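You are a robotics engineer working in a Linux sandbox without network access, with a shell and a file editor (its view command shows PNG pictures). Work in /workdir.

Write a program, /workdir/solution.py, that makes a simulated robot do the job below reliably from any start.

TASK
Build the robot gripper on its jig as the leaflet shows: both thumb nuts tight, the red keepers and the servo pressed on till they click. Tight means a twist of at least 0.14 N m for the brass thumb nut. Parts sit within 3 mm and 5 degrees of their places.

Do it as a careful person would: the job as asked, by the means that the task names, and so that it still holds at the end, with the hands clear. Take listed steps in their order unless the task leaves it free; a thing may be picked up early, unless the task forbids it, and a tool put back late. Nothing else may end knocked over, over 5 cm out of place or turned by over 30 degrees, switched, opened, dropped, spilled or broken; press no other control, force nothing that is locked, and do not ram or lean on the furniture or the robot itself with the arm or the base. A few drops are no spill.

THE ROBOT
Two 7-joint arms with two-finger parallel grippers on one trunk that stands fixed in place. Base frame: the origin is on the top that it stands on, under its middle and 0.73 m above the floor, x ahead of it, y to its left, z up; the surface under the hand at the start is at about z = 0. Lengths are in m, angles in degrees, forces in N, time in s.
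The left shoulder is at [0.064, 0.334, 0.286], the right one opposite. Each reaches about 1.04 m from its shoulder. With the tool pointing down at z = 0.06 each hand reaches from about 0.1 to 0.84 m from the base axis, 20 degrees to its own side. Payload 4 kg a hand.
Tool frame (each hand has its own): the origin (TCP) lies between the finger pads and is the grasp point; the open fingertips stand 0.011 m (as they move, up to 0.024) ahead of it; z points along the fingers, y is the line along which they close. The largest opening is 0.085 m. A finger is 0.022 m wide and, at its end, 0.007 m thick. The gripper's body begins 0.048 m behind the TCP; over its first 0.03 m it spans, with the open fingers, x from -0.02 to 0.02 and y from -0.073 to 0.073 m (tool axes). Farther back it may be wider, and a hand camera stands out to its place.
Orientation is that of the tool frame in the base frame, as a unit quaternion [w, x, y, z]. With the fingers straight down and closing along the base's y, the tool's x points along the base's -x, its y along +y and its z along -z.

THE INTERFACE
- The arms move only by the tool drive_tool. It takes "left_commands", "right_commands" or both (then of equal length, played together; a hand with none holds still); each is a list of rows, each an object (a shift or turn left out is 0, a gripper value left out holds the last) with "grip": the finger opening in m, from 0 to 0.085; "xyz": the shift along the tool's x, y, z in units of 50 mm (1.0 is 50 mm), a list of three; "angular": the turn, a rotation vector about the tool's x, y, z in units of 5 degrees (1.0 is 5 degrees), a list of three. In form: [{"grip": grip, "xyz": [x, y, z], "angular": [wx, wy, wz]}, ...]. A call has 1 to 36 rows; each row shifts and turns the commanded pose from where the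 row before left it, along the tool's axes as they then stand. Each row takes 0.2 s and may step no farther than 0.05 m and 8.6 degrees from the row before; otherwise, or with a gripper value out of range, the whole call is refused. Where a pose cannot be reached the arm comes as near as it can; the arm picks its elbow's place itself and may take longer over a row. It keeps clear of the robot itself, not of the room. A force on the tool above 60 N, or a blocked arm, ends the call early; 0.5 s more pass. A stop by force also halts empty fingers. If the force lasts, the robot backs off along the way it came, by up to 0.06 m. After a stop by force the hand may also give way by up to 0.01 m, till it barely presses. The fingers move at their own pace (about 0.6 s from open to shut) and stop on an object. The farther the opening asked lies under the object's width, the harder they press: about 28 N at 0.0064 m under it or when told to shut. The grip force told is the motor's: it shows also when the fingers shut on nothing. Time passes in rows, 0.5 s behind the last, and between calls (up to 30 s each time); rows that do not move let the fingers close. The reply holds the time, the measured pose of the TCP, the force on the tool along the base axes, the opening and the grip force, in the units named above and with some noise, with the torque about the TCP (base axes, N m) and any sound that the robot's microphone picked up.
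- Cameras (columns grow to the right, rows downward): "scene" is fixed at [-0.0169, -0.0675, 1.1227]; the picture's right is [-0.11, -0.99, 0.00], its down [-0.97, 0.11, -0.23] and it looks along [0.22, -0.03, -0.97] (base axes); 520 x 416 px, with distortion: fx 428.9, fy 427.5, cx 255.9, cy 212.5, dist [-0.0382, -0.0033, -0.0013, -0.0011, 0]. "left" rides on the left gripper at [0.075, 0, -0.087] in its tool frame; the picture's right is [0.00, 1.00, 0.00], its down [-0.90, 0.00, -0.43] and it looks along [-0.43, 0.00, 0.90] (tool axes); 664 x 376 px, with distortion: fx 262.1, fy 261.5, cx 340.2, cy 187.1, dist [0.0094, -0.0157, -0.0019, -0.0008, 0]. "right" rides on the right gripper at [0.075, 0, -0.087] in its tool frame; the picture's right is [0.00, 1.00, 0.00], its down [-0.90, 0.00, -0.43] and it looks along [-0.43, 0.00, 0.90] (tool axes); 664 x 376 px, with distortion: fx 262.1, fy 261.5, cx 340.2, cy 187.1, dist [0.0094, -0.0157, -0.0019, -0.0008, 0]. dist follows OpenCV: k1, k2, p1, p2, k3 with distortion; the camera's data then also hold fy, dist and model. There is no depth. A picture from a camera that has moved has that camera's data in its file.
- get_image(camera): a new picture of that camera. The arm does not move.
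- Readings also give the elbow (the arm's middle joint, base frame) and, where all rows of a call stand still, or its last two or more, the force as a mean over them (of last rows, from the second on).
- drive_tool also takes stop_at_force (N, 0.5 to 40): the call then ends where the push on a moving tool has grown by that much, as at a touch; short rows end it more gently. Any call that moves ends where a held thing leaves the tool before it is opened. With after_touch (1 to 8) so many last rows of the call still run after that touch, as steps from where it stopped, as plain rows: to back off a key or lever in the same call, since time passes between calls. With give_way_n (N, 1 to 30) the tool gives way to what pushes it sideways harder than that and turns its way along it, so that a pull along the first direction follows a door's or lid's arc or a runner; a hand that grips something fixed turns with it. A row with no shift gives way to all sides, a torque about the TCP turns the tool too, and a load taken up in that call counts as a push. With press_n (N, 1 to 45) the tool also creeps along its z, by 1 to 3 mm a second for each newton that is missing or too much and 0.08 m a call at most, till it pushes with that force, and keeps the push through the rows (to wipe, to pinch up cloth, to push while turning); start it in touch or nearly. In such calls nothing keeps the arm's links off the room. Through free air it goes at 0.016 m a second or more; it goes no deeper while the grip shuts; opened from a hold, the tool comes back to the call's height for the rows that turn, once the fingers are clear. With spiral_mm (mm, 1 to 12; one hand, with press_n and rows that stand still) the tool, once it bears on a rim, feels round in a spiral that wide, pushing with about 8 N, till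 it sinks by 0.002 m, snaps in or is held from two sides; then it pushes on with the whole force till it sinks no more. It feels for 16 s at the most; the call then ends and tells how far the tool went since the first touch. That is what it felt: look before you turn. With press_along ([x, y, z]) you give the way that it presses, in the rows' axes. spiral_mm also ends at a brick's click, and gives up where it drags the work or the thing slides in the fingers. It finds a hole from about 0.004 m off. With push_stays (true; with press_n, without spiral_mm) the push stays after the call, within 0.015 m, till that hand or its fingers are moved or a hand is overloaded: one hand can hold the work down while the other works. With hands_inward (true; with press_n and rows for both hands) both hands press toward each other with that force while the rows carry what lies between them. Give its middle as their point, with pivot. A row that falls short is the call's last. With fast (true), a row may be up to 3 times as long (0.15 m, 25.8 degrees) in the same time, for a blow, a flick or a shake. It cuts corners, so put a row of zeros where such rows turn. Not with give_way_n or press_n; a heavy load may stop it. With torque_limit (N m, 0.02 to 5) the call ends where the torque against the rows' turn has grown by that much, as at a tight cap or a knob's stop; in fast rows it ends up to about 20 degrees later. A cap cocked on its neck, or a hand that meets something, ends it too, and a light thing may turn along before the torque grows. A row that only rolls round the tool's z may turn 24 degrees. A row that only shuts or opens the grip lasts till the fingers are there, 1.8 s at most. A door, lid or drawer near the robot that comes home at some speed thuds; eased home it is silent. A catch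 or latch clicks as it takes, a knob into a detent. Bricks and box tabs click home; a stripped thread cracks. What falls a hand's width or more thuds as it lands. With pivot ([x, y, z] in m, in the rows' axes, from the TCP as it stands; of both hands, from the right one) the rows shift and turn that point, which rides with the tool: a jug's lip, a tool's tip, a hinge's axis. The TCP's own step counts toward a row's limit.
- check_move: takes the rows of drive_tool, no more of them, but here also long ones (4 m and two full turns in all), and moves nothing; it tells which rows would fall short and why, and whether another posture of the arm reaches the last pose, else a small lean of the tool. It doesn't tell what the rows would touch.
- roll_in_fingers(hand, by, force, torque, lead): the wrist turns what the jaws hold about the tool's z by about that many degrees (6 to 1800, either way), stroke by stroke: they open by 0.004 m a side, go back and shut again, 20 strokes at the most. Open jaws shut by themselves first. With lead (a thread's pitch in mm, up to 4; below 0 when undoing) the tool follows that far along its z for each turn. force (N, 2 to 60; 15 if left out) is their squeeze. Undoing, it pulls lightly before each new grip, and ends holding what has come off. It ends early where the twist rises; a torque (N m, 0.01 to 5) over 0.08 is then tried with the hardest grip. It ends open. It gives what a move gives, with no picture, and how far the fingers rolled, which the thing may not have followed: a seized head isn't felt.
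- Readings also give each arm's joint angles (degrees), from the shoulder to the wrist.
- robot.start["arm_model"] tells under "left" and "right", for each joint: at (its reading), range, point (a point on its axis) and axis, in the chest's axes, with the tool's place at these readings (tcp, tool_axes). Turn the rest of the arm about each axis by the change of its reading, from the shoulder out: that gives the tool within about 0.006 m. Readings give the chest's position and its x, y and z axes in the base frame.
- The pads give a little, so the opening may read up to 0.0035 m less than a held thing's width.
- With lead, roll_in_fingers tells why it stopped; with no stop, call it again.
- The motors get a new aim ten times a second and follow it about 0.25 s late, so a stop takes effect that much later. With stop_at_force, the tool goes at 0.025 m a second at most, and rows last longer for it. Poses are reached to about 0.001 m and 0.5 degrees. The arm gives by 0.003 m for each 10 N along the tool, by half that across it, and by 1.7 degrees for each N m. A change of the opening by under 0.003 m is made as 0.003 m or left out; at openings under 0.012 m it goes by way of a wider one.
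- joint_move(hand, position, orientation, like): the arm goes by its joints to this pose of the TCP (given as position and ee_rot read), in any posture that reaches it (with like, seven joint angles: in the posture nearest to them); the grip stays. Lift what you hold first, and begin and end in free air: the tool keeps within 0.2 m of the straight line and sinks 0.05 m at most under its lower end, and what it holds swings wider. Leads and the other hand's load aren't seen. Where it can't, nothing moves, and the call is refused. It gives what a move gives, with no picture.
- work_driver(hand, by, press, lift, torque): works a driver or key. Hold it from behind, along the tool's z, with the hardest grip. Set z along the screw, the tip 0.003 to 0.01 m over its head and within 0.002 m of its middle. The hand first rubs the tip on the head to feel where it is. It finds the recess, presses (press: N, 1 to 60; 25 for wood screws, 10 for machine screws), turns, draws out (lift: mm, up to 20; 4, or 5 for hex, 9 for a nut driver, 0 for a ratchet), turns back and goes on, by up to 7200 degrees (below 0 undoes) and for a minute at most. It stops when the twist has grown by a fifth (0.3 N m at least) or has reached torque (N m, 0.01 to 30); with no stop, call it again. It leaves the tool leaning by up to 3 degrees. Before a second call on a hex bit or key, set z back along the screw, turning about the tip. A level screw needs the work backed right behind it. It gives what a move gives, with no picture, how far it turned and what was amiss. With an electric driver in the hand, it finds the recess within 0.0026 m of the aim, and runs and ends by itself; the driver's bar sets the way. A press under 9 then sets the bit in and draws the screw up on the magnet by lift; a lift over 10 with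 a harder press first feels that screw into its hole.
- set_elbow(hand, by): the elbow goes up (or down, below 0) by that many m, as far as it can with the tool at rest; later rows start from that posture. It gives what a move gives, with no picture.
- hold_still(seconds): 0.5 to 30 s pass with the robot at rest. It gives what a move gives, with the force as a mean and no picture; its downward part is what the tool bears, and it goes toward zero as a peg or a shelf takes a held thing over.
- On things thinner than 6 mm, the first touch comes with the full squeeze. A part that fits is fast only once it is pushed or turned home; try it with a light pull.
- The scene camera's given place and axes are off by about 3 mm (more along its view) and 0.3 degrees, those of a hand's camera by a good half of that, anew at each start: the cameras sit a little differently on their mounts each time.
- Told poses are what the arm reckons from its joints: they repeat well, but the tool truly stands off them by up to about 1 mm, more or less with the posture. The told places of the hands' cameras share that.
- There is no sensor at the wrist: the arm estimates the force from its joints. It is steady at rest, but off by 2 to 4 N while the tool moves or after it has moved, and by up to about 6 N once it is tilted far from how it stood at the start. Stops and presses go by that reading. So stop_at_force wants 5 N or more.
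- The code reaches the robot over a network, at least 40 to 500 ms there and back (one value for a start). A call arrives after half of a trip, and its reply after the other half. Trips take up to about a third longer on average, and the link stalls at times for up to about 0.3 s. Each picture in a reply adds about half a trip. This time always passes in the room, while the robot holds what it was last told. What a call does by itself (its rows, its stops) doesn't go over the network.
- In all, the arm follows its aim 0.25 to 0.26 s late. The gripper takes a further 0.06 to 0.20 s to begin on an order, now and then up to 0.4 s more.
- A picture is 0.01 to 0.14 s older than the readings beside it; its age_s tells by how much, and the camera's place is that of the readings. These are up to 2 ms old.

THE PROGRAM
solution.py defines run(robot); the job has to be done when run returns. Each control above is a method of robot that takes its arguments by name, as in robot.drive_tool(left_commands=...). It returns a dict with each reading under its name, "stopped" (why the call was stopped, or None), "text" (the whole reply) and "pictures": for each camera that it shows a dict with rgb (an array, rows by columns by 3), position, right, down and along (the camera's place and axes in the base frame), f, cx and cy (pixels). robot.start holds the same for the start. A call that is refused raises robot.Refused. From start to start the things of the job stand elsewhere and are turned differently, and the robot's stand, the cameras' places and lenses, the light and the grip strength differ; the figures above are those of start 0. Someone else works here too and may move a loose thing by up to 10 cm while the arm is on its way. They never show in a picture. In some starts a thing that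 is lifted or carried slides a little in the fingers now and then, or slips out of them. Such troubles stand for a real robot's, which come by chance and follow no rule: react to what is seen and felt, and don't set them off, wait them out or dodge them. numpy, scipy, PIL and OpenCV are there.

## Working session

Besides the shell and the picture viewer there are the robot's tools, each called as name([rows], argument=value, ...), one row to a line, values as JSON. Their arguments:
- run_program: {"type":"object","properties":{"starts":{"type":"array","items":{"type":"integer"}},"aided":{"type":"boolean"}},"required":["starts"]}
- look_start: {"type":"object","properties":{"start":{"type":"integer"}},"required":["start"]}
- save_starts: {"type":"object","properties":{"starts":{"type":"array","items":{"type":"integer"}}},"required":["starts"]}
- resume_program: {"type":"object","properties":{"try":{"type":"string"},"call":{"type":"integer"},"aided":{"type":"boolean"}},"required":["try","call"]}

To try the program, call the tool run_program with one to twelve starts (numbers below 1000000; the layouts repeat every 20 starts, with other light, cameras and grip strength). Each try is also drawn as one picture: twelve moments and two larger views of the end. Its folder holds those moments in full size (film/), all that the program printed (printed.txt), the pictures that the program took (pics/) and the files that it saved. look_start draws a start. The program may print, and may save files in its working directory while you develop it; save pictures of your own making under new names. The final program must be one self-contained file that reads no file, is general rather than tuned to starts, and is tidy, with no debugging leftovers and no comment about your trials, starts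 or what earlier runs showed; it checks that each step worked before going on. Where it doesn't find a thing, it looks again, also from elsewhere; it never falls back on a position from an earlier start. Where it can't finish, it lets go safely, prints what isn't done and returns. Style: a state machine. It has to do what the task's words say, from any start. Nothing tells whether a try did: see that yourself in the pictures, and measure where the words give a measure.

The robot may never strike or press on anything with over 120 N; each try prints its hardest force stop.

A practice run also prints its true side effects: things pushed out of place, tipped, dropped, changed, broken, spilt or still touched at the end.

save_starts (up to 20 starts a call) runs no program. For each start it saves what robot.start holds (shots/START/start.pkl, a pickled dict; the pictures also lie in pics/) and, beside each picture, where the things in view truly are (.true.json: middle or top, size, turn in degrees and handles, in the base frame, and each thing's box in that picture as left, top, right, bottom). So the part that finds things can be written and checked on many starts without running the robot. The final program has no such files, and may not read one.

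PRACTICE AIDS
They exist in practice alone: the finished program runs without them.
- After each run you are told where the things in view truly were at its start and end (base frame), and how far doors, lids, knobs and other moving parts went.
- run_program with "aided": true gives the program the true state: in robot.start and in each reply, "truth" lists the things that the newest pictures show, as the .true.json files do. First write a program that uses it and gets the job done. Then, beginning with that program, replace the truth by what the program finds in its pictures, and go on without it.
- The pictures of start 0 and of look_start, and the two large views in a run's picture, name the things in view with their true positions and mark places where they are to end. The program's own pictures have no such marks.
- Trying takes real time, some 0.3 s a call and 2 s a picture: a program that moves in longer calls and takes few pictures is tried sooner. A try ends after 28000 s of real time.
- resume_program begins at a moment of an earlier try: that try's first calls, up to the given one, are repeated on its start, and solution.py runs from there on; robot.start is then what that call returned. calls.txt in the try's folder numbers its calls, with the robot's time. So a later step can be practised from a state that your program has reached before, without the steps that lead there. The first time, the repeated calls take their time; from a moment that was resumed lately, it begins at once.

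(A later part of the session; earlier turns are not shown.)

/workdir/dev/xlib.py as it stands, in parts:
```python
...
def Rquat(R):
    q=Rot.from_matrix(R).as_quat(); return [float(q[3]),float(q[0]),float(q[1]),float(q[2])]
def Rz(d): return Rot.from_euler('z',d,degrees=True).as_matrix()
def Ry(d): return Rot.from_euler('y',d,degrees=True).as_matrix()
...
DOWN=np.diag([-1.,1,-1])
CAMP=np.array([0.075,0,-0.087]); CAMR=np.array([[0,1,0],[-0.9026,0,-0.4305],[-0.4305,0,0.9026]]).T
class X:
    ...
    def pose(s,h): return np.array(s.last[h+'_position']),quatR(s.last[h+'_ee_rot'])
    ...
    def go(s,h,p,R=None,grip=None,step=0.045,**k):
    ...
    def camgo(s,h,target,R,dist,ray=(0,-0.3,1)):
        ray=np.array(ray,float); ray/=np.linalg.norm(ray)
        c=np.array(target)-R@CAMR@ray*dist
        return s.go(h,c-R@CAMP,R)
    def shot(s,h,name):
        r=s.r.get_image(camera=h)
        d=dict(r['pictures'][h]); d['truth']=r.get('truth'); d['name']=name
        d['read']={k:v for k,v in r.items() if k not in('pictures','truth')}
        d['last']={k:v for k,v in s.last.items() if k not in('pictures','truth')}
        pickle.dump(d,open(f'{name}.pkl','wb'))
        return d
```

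```bash
cd /workdir; ls runs/003_start0 runs/003_start0/*/ | head -80; cat runs/003_start0/calls.txt | cut -c1-200 | head -5; cat > dev/v.py <<'E'
import pickle,sys,cv2,numpy as np,glob,os
def load(f): return pickle.load(open(f,'rb'))
def mont(ims,cols):
    ims=list(ims)
    h=max(i.shape[0] for i in ims); w=max(i.shape[1] for i in ims)
    ims=[cv2.copyMakeBorder(np.ascontiguousarray(i),0,h-i.shape[0],0,w-i.shape[1],0) for i in ims]
    while len(ims)%cols: ims.append(ims[0]*0)
    return np.vstack([np.hstack(ims[i:i+cols]) for i in range(0,len(ims),cols)])
def save(n,rgb): cv2.imwrite(f'/workdir/view/{n}.png',rgb[:,:,::-1])
E
python3 -c "
import sys; sys.path.insert(0,'dev')
from v import *
d=load('runs/003_start0/all.pkl'); save('a',cv2.resize(d['rgb'][::-1,::-1],None,fx=2.5,fy=2.5,interpolation=cv2.INTER_CUBIC))
save('b',mont([load(f'runs/003_start0/p{i}{j}.pkl')['rgb'][::-1,::-1] for i in range(3) for j in range(3)],3))
"
```

```text
runs/003_start0:
all.pkl
calls.txt
film
film.png
p00.pkl
p01.pkl
p02.pkl
p10.pkl
p11.pkl
p12.pkl
p20.pkl
p21.pkl
p22.pkl
pics
printed.txt
solution.py

runs/003_start0/film/:
00_0s.png
01_0s.png
02_6s.png
03_6s.png
04_6s.png
05_12s.png
06_12s.png
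07_20s.png
08_20s.png
09_20s.png
10_24s.png
11_24s.png

runs/003_start0/pics/:
000_left.json
000_left.png
000_right.json
000_right.png
000_scene.json
000_scene.png
002_left.json
002_left.png
004_left.json
004_left.png
007_left.json
007_left.png
009_left.json
009_left.png
012_left.json
012_left.png
014_left.json
014_left.png
016_left.json
016_left.png
019_left.json
019_left.png
021_left.json
021_left.png
023_left.json
023_left.png
1 1.9 s drive_tool
2 2.1 s get_image
3 4.0 s drive_tool
4 4.2 s get_image
5 5.7 s drive_tool
```

View /workdir/view/b.png

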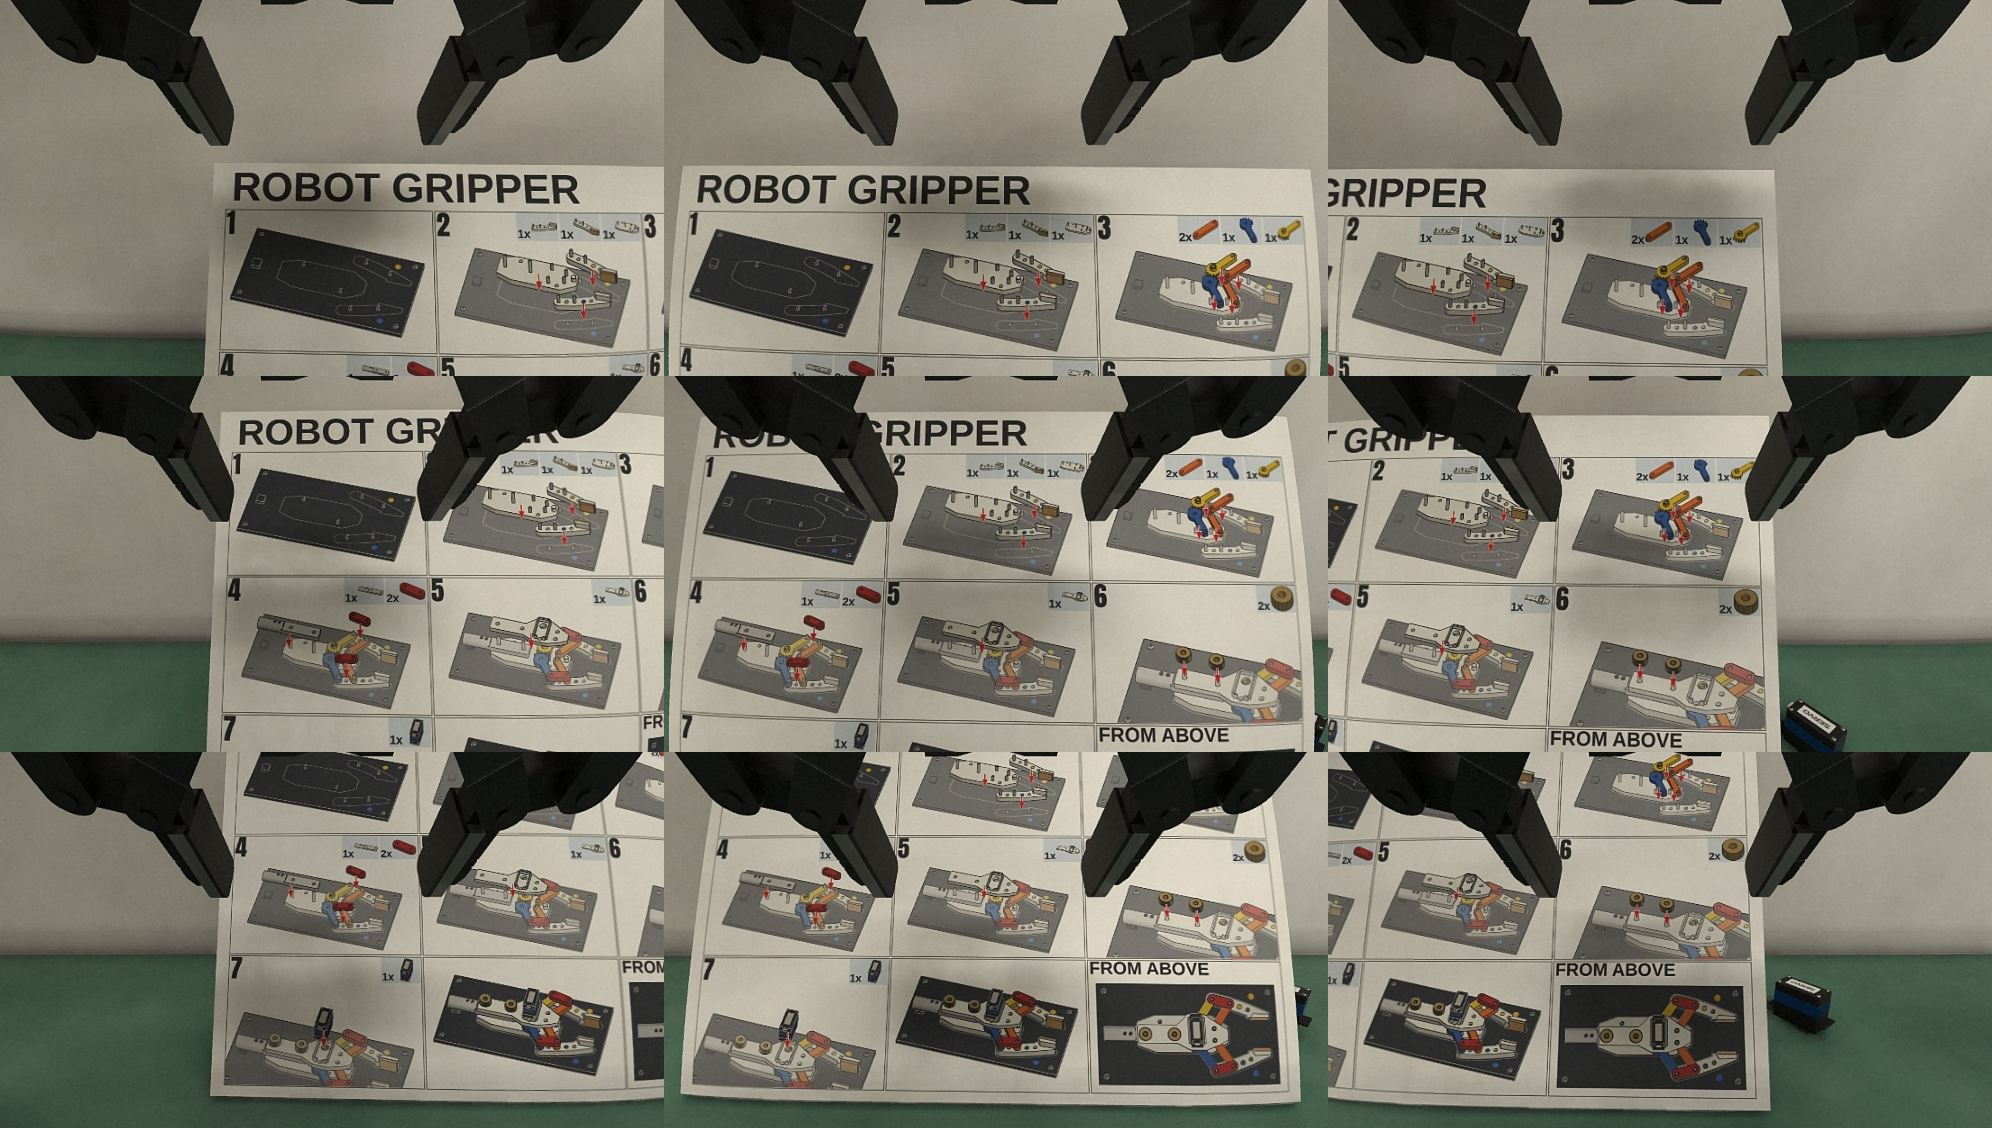

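View /workdir/runs/003_start0/film.png

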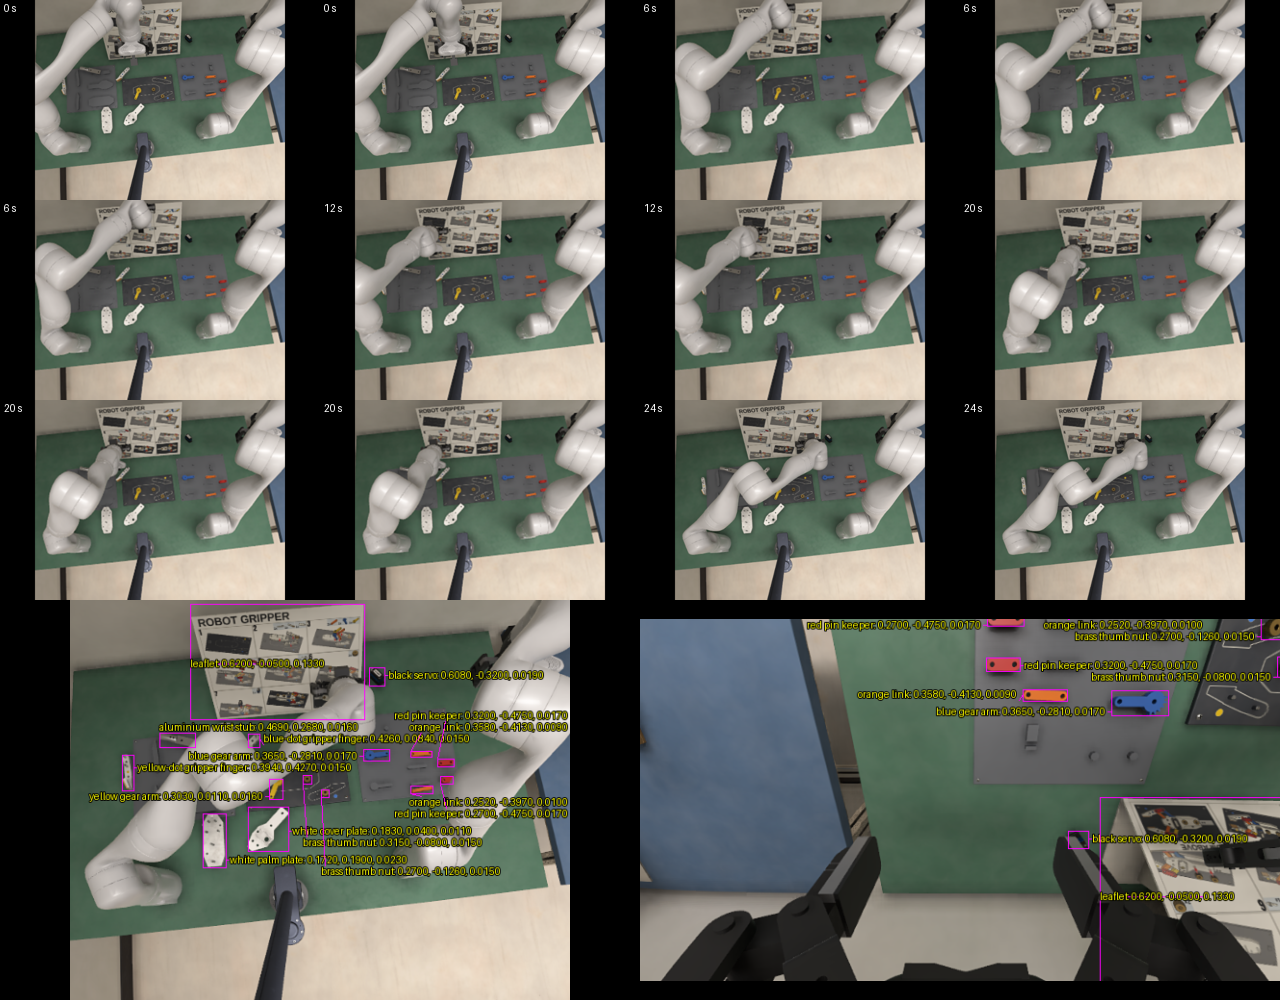

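```bash
cd /workdir; cat dev/xlib.py > solution.py; cat >> solution.py <<'E'
def run(robot):
    x=X(robot)
    R=Ry(-50)@DOWN
    x.camgo('left',[0.61,-0.05,0.14],Ry(-45)@DOWN,0.30)
    for i,(px,pz) in enumerate([(0.665,0.195),(0.61,0.12),(0.56,0.05)]):
        for j,py in enumerate([0.085,-0.05,-0.185]):
            if (i,j)==(0,0): continue
            x.camgo('left',[px,py,pz],R,0.115,ray=(0,-0.25,1))
            robot.hold_still(seconds=0.5)
            x.shot('left',f'p{i}{j}')
E
```

```text
(no output)
```

run_program(starts=[0], aided=true)

```text
start 0: the program ran to its end; ended at 30 s after 25 calls; force stops 0; side effects: none; picture: runs/004_start0/film.png
truly, at the start (base frame, m): white palm plate middle [0.172, 0.19, 0.023], turned -91.0 degrees; yellow-dot gripper finger middle [0.394, 0.427, 0.015], turned 100.0 degrees; yellow gear arm middle [0.303, 0.011, 0.016], turned 9.0 degrees; orange link middle [0.252, -0.397, 0.01], turned -85.0 degrees; blue-dot gripper finger middle [0.426, 0.084, 0.015], turned 41.0 degrees; blue gear arm middle [0.365, -0.281, 0.017], turned -125.0 degrees; orange link middle [0.358, -0.413, 0.009], turned -92.0 degrees; aluminium wrist stub middle [0.469, 0.268, 0.016], turned 160.0 degrees; white cover plate middle [0.183, 0.04, 0.011], turned 43.0 degrees; red pin keeper middle [0.27, -0.475, 0.017], turned 0.0 degrees; red pin keeper middle [0.32, -0.475, 0.017], turned 0.0 degrees; brass thumb nut middle [0.315, -0.08, 0.015], turned 93.0 degrees; brass thumb nut middle [0.27, -0.126, 0.015], turned 65.0 degrees; black servo middle [0.608, -0.32, 0.019], turned 33.0 degrees; leaflet middle [0.62, -0.05, 0.133], turned -91.0 degrees
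truly, at the end (base frame, m): white palm plate middle [0.172, 0.19, 0.023], turned -91.0 degrees; yellow-dot gripper finger middle [0.394, 0.427, 0.015], turned 100.0 degrees; orange link middle [0.252, -0.397, 0.01], turned -85.0 degrees; blue-dot gripper finger middle [0.426, 0.084, 0.015], turned 41.0 degrees; blue gear arm middle [0.365, -0.281, 0.017], turned -125.0 degrees; orange link middle [0.358, -0.413, 0.009], turned -92.0 degrees; aluminium wrist stub middle [0.469, 0.268, 0.016], turned 160.0 degrees; white cover plate middle [0.183, 0.04, 0.011], turned 43.0 degrees; red pin keeper middle [0.27, -0.475, 0.017], turned 0.0 degrees; red pin keeper middle [0.32, -0.475, 0.017], turned 0.0 degrees; brass thumb nut middle [0.315, -0.08, 0.015], turned 93.0 degrees; brass thumb nut middle [0.27, -0.126, 0.015], turned 65.0 degrees; black servo middle [0.608, -0.32, 0.019], turned 33.0 degrees; leaflet middle [0.653, -0.071, 0.133], turned -90.0 degrees
go left [0.624 0.085 0.176] err [ 0.4  0.2 -2.8] 0.26
```

```bash
cd /workdir; python3 -c "
import sys; sys.path.insert(0,'dev')
from v import *
r=sorted(glob.glob('runs/*'))[-1]
def f(n):
    a=load(f'{r}/p{n}.pkl')['rgb'][::-1,::-1][110:,110:540]
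    return cv2.resize(np.clip(a*1.35,0,255).astype('uint8'),None,fx=2,fy=2,interpolation=cv2.INTER_CUBIC)
save('a',mont([f(n) for n in ['01','02','10','11','20','22']],2))
"
```

```text
(no output)
```

View /workdir/view/a.png

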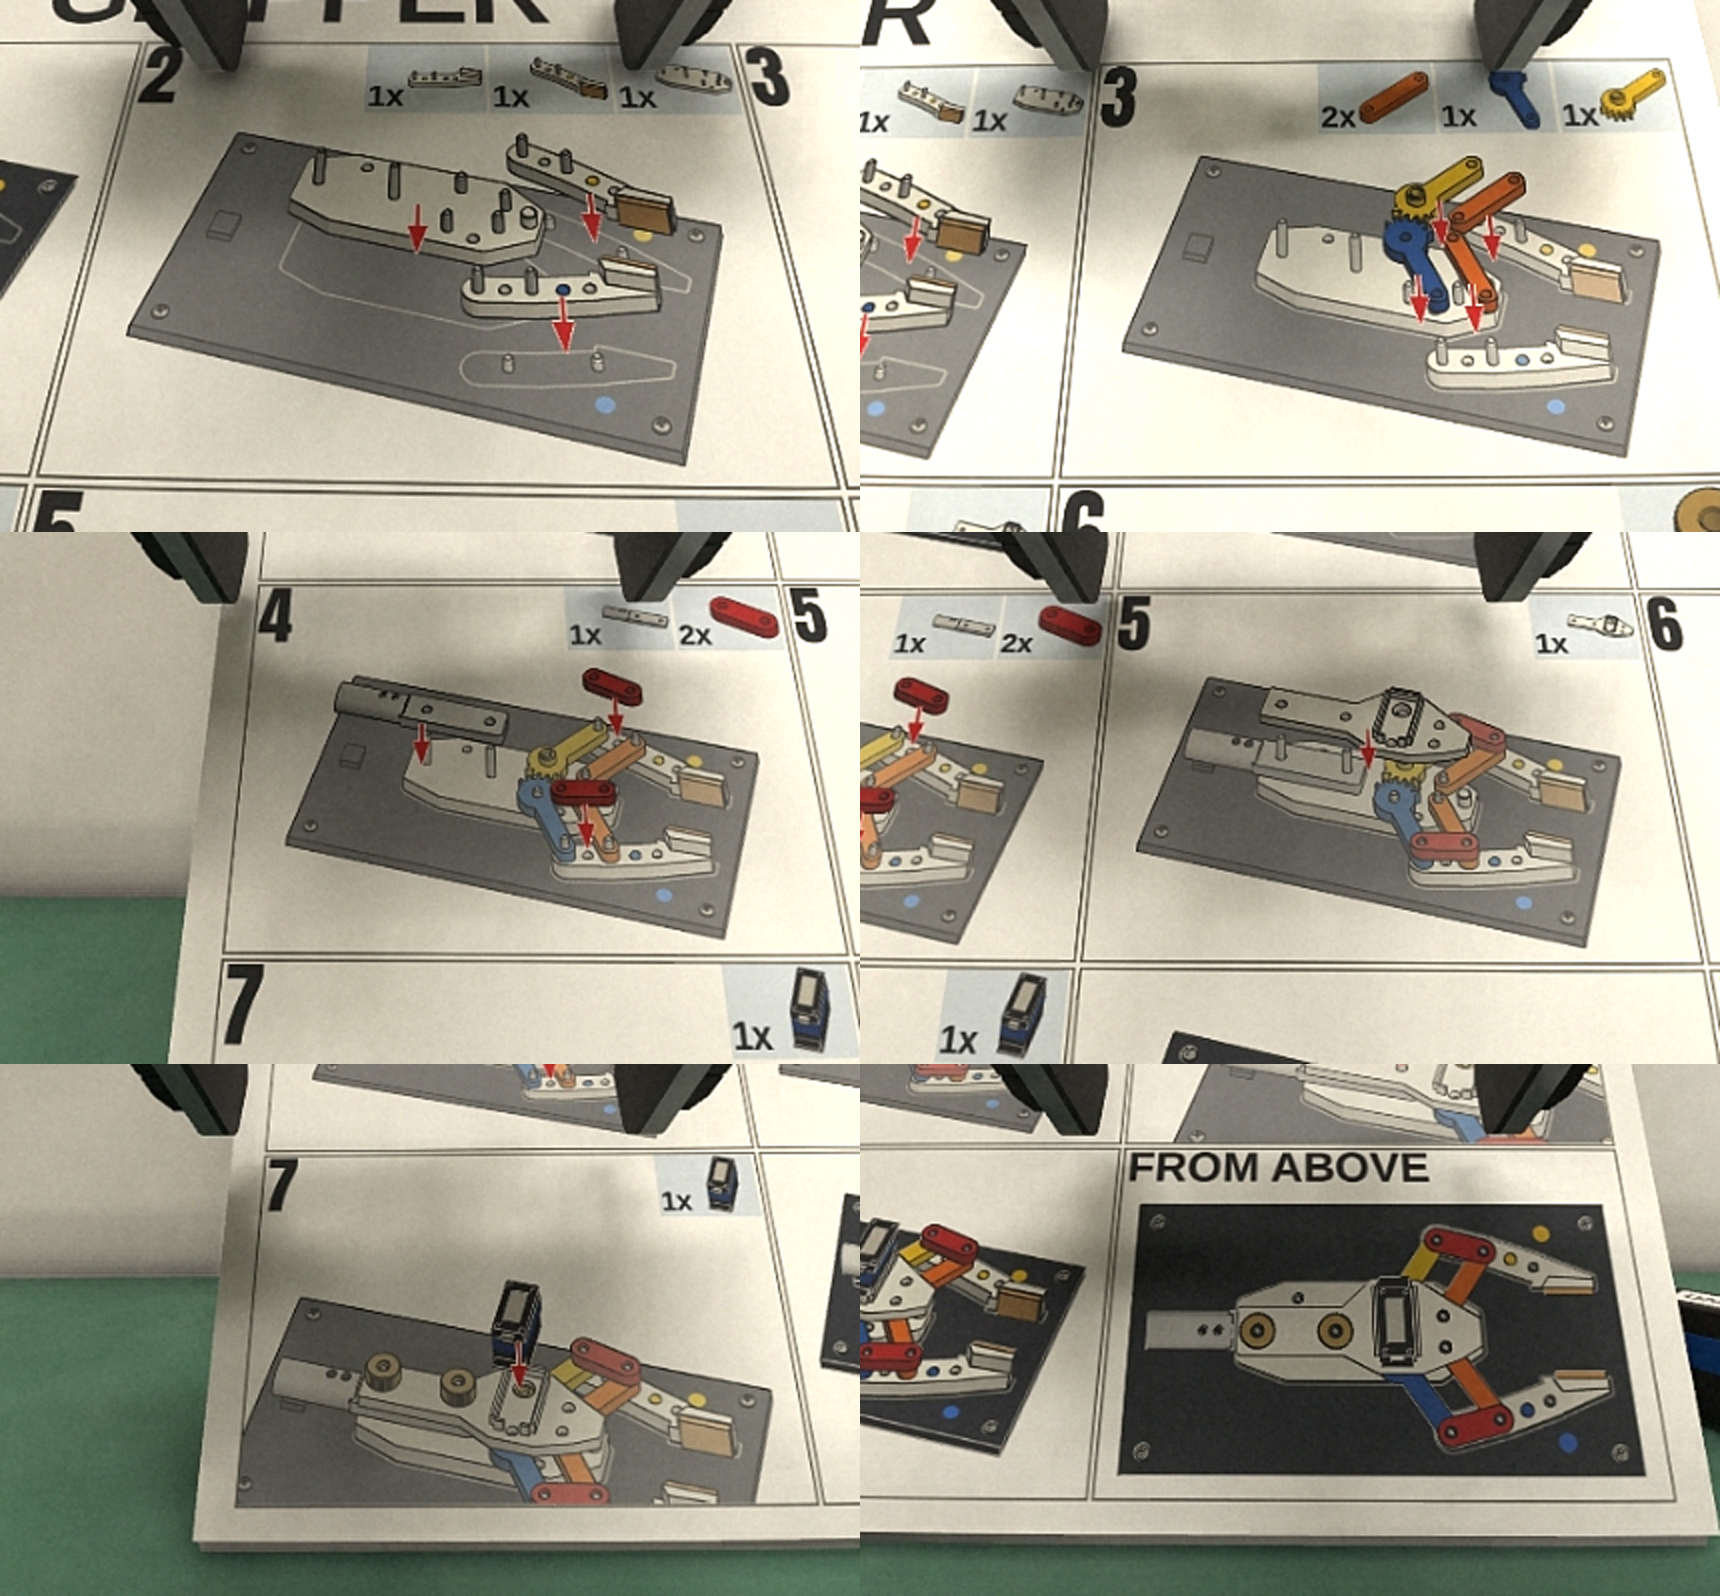

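```bash
cd /workdir; cat >> dev/xlib.py <<'E'
def view(x,h,target,yaw,tilt,dist,name,ray=(0,-0.3,1),minz=0.045):
    R=Rz(yaw)@Ry(-tilt)@DOWN
    ray=np.array(ray,float); ray/=np.linalg.norm(ray)
    while True:
        p=np.array(target)-R@CAMR@ray*dist-R@CAMP
        if p[2]-0.015>minz: break
        dist+=0.003
    p0,R0=x.pose(h)
    if p0[2]<0.15: x.go(h,[p0[0],p0[1],0.16])
    try:
        x.last=x.r.joint_move(hand=h,position=[p[0],p[1],max(0.16,p[2])],orientation=Rquat(R))
    except x.r.Refused as e:
        print(name,'refused',e); return
    x.go(h,p,R); x.go(h,p,R)
    x.last=x.r.hold_still(seconds=0.5)
    x.shot(h,name)
E
cat dev/xlib.py > solution.py; cat >> solution.py <<'E'
def run(robot):
    x=X(robot)
    T=robot.start['truth']
    def items(n): return [t for t in T if t['name']==n]
    x.go('left',[0.35,0.3,0.35])
    for n,s in [('blue gear arm','bgear'),('orange link','link'),('red pin keeper','keeper'),('brass thumb nut','nut'),('yellow gear arm','ygear')]:
        t=max(items(n),key=lambda t:t['centre'][0])
        for yaw in (0,90,180,-90):
            view(x,'right',t['centre'],yaw,0,0.1,f'{s}_t{yaw}',minz=0.026,ray=(0,-0.4,1))
        for yaw in (-60,0,60):
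            view(x,'right',t['centre'],yaw,40,0.075,f'{s}_o{yaw}',minz=0.026,ray=(0,-0.2,1))
    t=items('black servo')[0]
    for yaw in (0,90,180):
        view(x,'right',t['centre'],yaw,0,0.1,f'servo_t{yaw}',minz=0.045,ray=(0,-0.4,1)) if yaw!=90 else None
    for yaw in (-30,0,30):
        view(x,'right',t['centre'],yaw,48,0.09,f'servo_o{yaw}',minz=0.04,ray=(0,-0.2,1))
    p,_=x.pose('right'); x.go('right',[p[0],p[1],0.3]); x.last=robot.joint_move(hand='right',position=[0.4,-0.55,0.3],orientation=[0,0,1,0])
    for n,s in [('white palm plate','palm'),('white cover plate','cover'),('blue-dot gripper finger','bfin'),('yellow-dot gripper finger','yfin'),('aluminium wrist stub','stub')]:
        t=items(n)[0]
        for yaw in (0,90,180,-90):
            view(x,'left',t['centre'],yaw,0,0.1,f'{s}_t{yaw}',minz=t['foot_top_z'][1]+0.004,ray=(0,-0.3,1))
        for yaw in (-150,-90,-30,30,90):
            if s in('palm','cover') and yaw>-60: continue
            view(x,'left',t['centre'],yaw,35,0.1,f'{s}_o{yaw}',minz=t['foot_top_z'][1]+0.004,ray=(0,-0.2,1))
E
```

```text
(no output)
```

run_program(starts=[0], aided=true)

```text
start 0: the program ran to its end; ended at 804 s after 442 calls; force stops 6, the hardest at 92 N; side effects: pressed on wally- with the arm or base; picture: runs/005_start0/film.png
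truly, at the start (base frame, m): white palm plate middle [0.172, 0.19, 0.023], turned -91.0 degrees; yellow-dot gripper finger middle [0.394, 0.427, 0.015], turned 100.0 degrees; yellow gear arm middle [0.303, 0.011, 0.016], turned 9.0 degrees; orange link middle [0.252, -0.397, 0.01], turned -85.0 degrees; blue-dot gripper finger middle [0.426, 0.084, 0.015], turned 41.0 degrees; blue gear arm middle [0.365, -0.281, 0.017], turned -125.0 degrees; orange link middle [0.358, -0.413, 0.009], turned -92.0 degrees; aluminium wrist stub middle [0.469, 0.268, 0.016], turned 160.0 degrees; white cover plate middle [0.183, 0.04, 0.011], turned 43.0 degrees; red pin keeper middle [0.27, -0.475, 0.017], turned 0.0 degrees; red pin keeper middle [0.32, -0.475, 0.017], turned 0.0 degrees; brass thumb nut middle [0.315, -0.08, 0.015], turned 93.0 degrees; brass thumb nut middle [0.27, -0.126, 0.015], turned 65.0 degrees; black servo middle [0.608, -0.32, 0.019], turned 33.0 degrees; leaflet middle [0.62, -0.05, 0.133], turned -91.0 degrees
truly, at the end (base frame, m): white palm plate middle [0.172, 0.19, 0.023], turned -91.0 degrees; yellow-dot gripper finger middle [0.394, 0.427, 0.015], turned 100.0 degrees; yellow gear arm middle [0.303, 0.011, 0.016], turned 9.0 degrees; orange link middle [0.252, -0.397, 0.01], turned -85.0 degrees; blue-dot gripper finger middle [0.426, 0.084, 0.015], turned 41.0 degrees; blue gear arm middle [0.365, -0.281, 0.017], turned -125.0 degrees; orange link middle [0.358, -0.413, 0.009], turned -92.0 degrees; aluminium wrist stub middle [0.469, 0.268, 0.016], turned 160.0 degrees; white cover plate middle [0.183, 0.04, 0.011], turned 43.0 degrees; red pin keeper middle [0.27, -0.475, 0.017], turned 0.0 degrees; red pin keeper middle [0.32,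 -0.475, 0.017], turned 0.0 degrees; brass thumb nut middle [0.315, -0.08, 0.015], turned 93.0 degrees; brass thumb nut middle [0.27, -0.126, 0.015], turned 65.0 degrees; black servo middle [0.599, -0.375, 0.01], turned -23.0 degrees; leaflet middle [0.653, -0.041, 0.133], turned -90.0 degrees
8
go right [ 0.34  -0.037  0.042] err [ 2.4  2.1 77.6] 0.61
STOP stopped in row 3 (right hand): the force on the tool passed its limit at 92 N (the readings are from after the stop); the commanded pose is now the measured one
go right [ 0.675 -0.32   0.062] err [ 12.2  99.  151.2] 20.59
STOP stopped in row 4 (right hand): the force on the tool passed its limit at 66 N (the readings are from after the stop); the commanded pose is now the measured one
go right [ 0.675 -0.32   0.062] err [  3.7  89.3 140.8] 17.03
STOP stopped in row 3 (right hand): the force on the tool passed its limit at 60 N (the readings are from after the stop); the commanded pose is now the measured one
go right [ 0.639 -0.338  0.059] err [-3.9  0.3 71.5] 6.01
STOP stopped in row 2 (right hand): the force on the tool passed its limit at 64 N (the readings are from after the stop); the commanded pose is now the measured one
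go right [ 0.639 -0.338  0.059] err [-5.6 -0.6 65.5] 7.37
STOP stopped in row 3 (right hand): the force on the tool passed its limit at 60 N (the readings are from after the stop); the commanded pose is now the measured one
go right [ 0.643 -0.32   0.059] err [-2.  -5.1 23.8] 2.91
go right [ 0.643 -0.32   0.059] err [-4.4 -5.7 17.3] 3.56
go right [ 0.639 -0.325  0.16 ] err [  5.2  10.6 -16.6] 4.71
palm_t90 refused it found no way there; nothing moved
go left [0.117 0.19  0.067] err [ 0.5 -0.8 88.9] 0.2
go left [0.117 0.19  0.067] err [ 0.3 -1.7 86.7] 0.28
palm_o-90 refused it found no way there; nothing moved
go left [0.183 0.004 0.048] err [  1.9  -2.6 109.1] 0.64
go left [0.183 0.004 0.048] err [  1.7  -3.1 104.9] 0.74
STOP stopped in row 3 (left hand): the arm was blocked (upper arm on something outside); the commanded pose is now the measured one
go left [0.338 0.427 0.051] err [ -4.1 -12.7  77.2] 10.58
STOP stopped in row 2 (left hand): the arm was blocked (upper arm on something outside); the commanded pose is now the measured one
go left [0.338 0.427 0.051] err [  1.2 -19.9  66.1] 8.11
STOP stopped in row 3 (left hand): the arm was blocked (upper arm on something outside); the commanded pose is now the measured one
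go left [0.394 0.391 0.052] err [-10.6   3.   71.3] 18.26
STOP stopped in row 3 (left hand): the arm was blocked (upper arm on something outside); the commanded pose is now the measured one
go left [0.394 0.391 0.052] err [-6.5  1.4 45.1] 11.9
go left [0.425 0.445 0.052] err [ 1.9 -0.1 72.7] 0.31
go left [0.425 0.445 0.052] err [ 2.7  0.3 67.2] 0.67
```

```bash
cd /workdir; cat >> dev/v.py <<'E'
def proj(d,P):
    R=np.array([d['right'],d['down'],d['along']]); Q=(np.asarray(P,float)-d['position'])@R.T
    x=Q[...,0]/Q[...,2]; y=Q[...,1]/Q[...,2]; k1,k2,p1,p2,k3=d['dist']; r=x*x+y*y; g=1+k1*r+k2*r*r
    return np.stack([d['f']*(x*g+2*p1*x*y+p2*(r+2*x*x))+d['cx'],d['fy']*(y*g+p1*(r+2*y*y)+2*p2*x*y)+d['cy']],-1)
def crop(d,P,w,h,z,gam=1.0):
    u,v=proj(d,P)
    M=np.array([[z,0,-z*u+w*z/2],[0,z,-z*v+h*z/2]])
    a=cv2.warpAffine(d['rgb'],M,(int(w*z),int(h*z)),flags=cv2.INTER_CUBIC)[::-1,::-1]
    return (255*(a/255.)**gam).astype('uint8')
E
python3 -c "
import sys; sys.path.insert(0,'dev')
from v import *
r='runs/005_start0'
C=dict(bgear=[0.365, -0.281, 0.017],link=[0.358, -0.413, 0.009],keeper=[0.32, -0.475, 0.017],nut=[0.315, -0.08, 0.015],ygear=[0.303, 0.011, 0.016])
ims=[]
for s,c in C.items():
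    for k in ['t0','t180','o-60','o60']:
        z=4 if s=='nut' else 2
        ims.append(crop(load(f'{r}/{s}_{k}.pkl'),c,480/z,360/z,z,0.8))
save('a',mont(ims,4))
"
```

```text
Traceback (most recent call last):
  File "<string>", line 10, in <module>
    ims.append(crop(load(f'{r}/{s}_{k}.pkl'),c,480/z,360/z,z,0.8))
                    ~~~~^^^^^^^^^^^^^^^^^^^^
  File "/workdir/dev/v.py", line 2, in load
    def load(f): return pickle.load(open(f,'rb'))
                                    ~~~~^^^^^^^^
FileNotFoundError: [Errno 2] No such file or directory: 'runs/005_start0/keeper_o-60.pkl'
```

View /workdir/view/a.png

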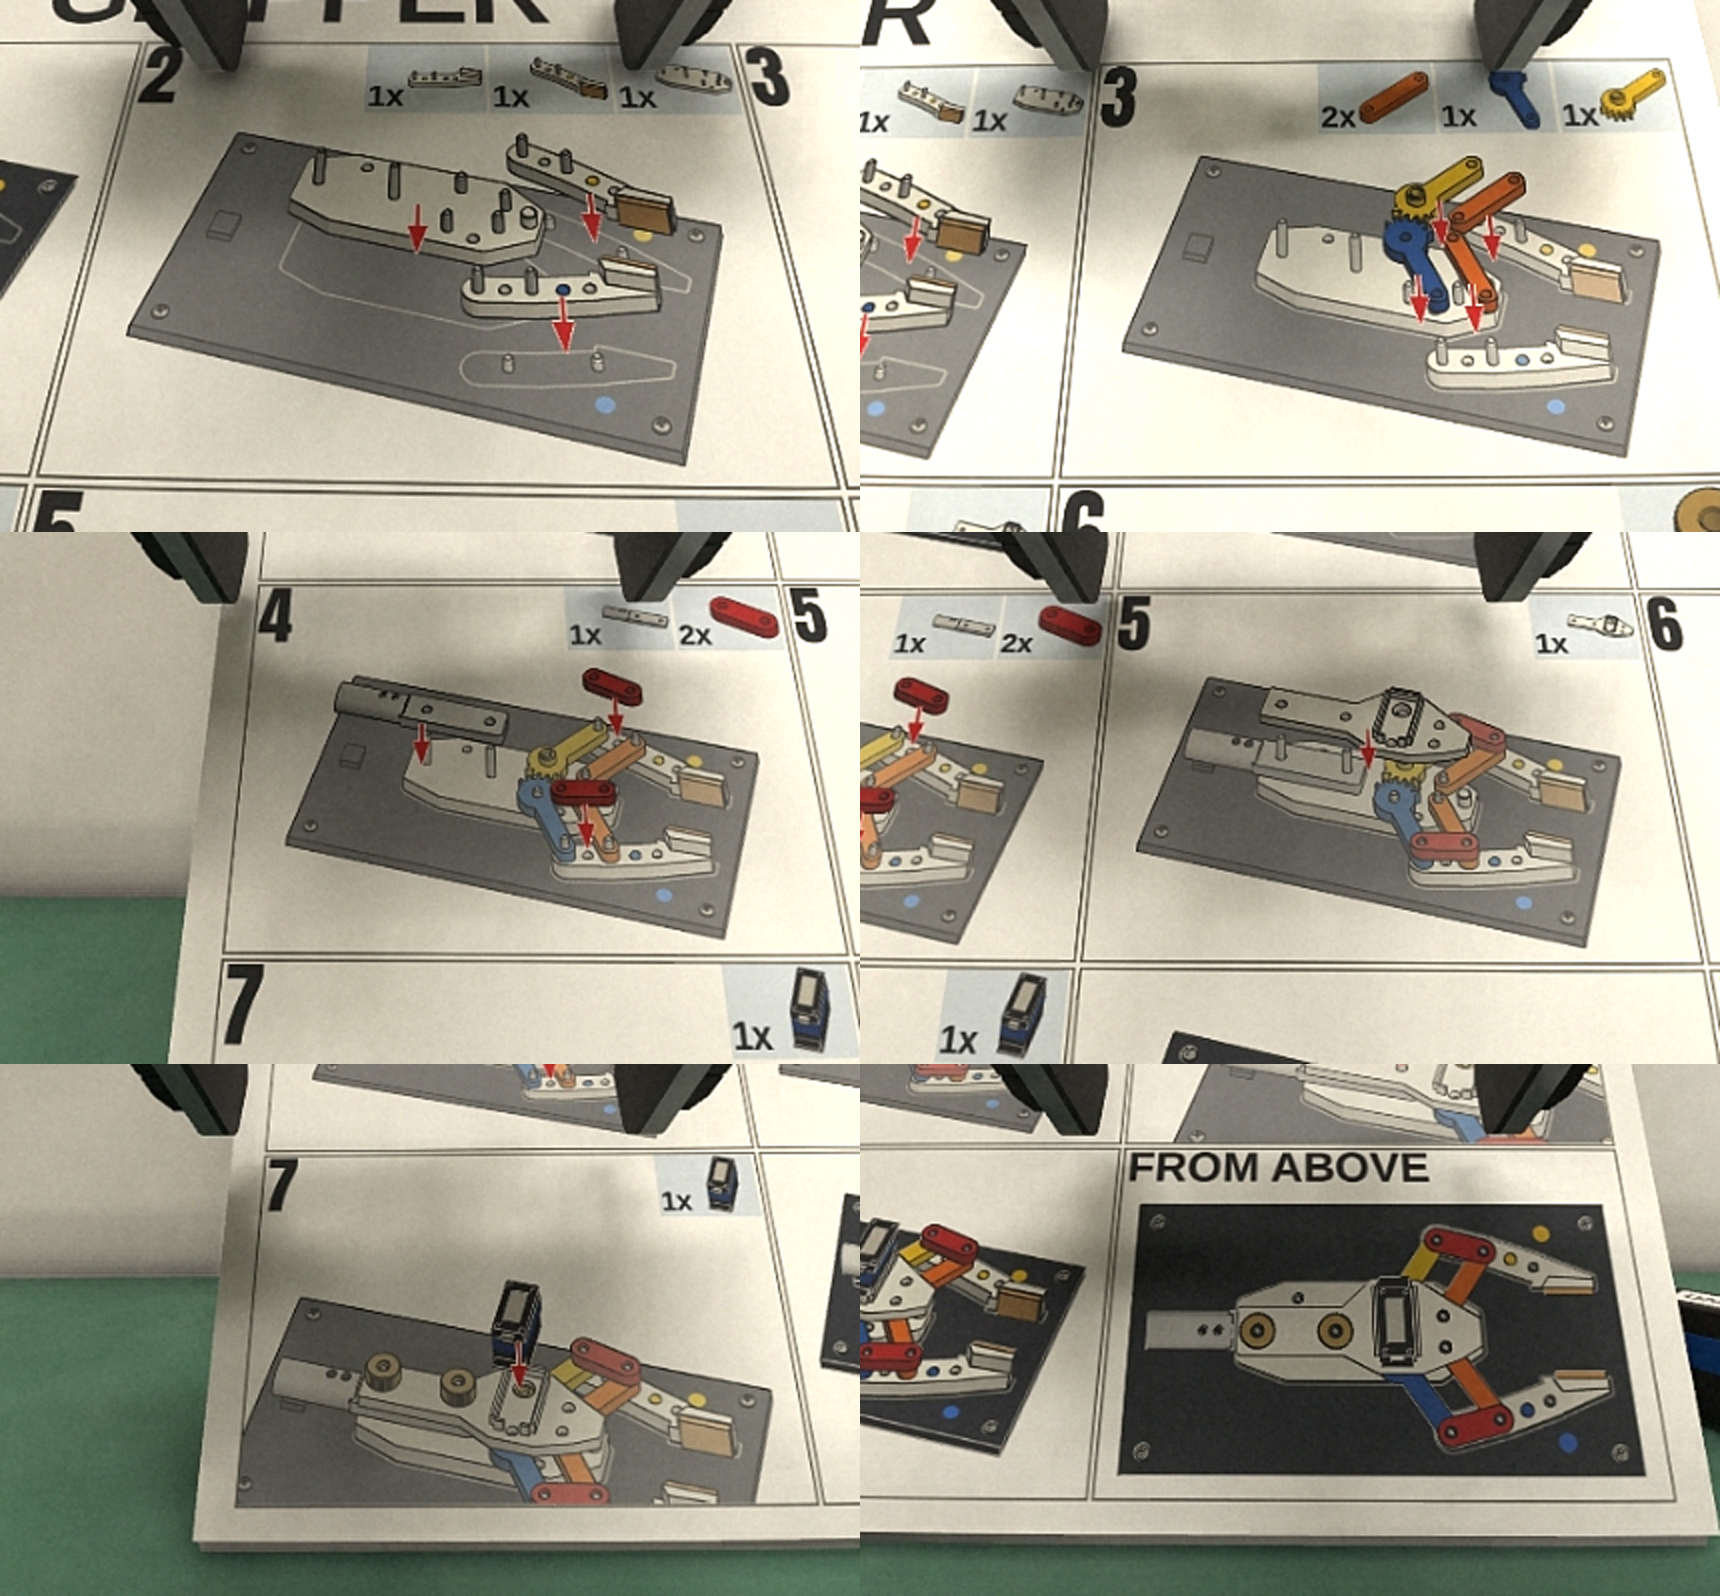

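```bash
cd /workdir; ls runs/005_start0/*.pkl | xargs -n1 basename | tr '\n' ' '; head -c 900 runs/005_start0/printed.txt; rm view/a.png; python3 -c "
import sys; sys.path.insert(0,'dev')
from v import *
r='runs/005_start0'
C=dict(bgear=[0.365, -0.281, 0.017],link=[0.358, -0.413, 0.009],keeper=[0.32, -0.475, 0.017],nut=[0.315, -0.08, 0.015],ygear=[0.303, 0.011, 0.016])
ims=[]
for s,c in C.items():
    n=0
    for k in ['t0','o60','o-60','o0','t180','t90']:
        z=4 if s=='nut' else 2
        if n<3 and os.path.exists(f'{r}/{s}_{k}.pkl'): ims.append(crop(load(f'{r}/{s}_{k}.pkl'),c,480/z,300/z,z,0.8)); n+=1
save('a',mont(ims,3))
"
```

```text
bfin_o-150.pkl bfin_o-30.pkl bfin_o-90.pkl bfin_o30.pkl bfin_o90.pkl bfin_t-90.pkl bfin_t0.pkl bfin_t180.pkl bfin_t90.pkl bgear_o-60.pkl bgear_o60.pkl bgear_t-90.pkl bgear_t0.pkl bgear_t180.pkl bgear_t90.pkl cover_o-150.pkl cover_o-90.pkl cover_t-90.pkl cover_t0.pkl cover_t180.pkl cover_t90.pkl keeper_o60.pkl keeper_t-90.pkl keeper_t0.pkl keeper_t180.pkl keeper_t90.pkl link_o-60.pkl link_o60.pkl link_t-90.pkl link_t0.pkl link_t180.pkl link_t90.pkl nut_o-60.pkl nut_o0.pkl nut_o60.pkl nut_t-90.pkl nut_t0.pkl nut_t180.pkl nut_t90.pkl palm_o-150.pkl palm_t-90.pkl palm_t0.pkl palm_t180.pkl servo_o-30.pkl servo_o0.pkl servo_o30.pkl servo_t0.pkl servo_t180.pkl stub_o-150.pkl stub_o-30.pkl stub_o-90.pkl stub_o30.pkl stub_o90.pkl stub_t-90.pkl stub_t0.pkl stub_t180.pkl stub_t90.pkl yfin_o-150.pkl yfin_o-30.pkl yfin_o-90.pkl yfin_o30.pkl yfin_o90.pkl yfin_t-90.pkl yfin_t0.pkl yfin_t180.pkl yfin_t90.pkl ygear_o-60.pkl ygear_o0.pkl ygear_o60.pkl ygear_t-90.pkl ygear_t0.pkl ygear_t180.pkl ygear_t90.pkl bgear_o0 refused it found no way there; nothing moved
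go right [ 0.379 -0.45   0.041] err [ 1.8  0.4 49.6] 0.59
go right [ 0.379 -0.45   0.041] err [ 3.5  1.  37.9] 0.59
link_o0 refused it found no way there; nothing moved
keeper_o-60 refused it found no way there; nothing moved
keeper_o0 refused it found no way there; nothing moved
go right [ 0.34  -0.037  0.042] err [ 0.8  1.5 88.5] 0.18
go right [ 0.34  -0.037  0.042] err [ 2.4  2.1 77.6] 0.61
STOP stopped in row 3 (right hand): the force on the tool passed its limit at 92 N (the readings are from after the stop); the commanded pose is now the measured one
go right [ 0.675 -0.32   0.062] err [ 12.2  99.  151.2] 20.59
STOP stopped in row 4 (right hand): the force on the tool passed its limit at 66 N (the readings are from after the stop); the commanded pose is now the measured one
go right [ 0.675 -0.32   0.062] err [  3.7  89.3 140.8]
```

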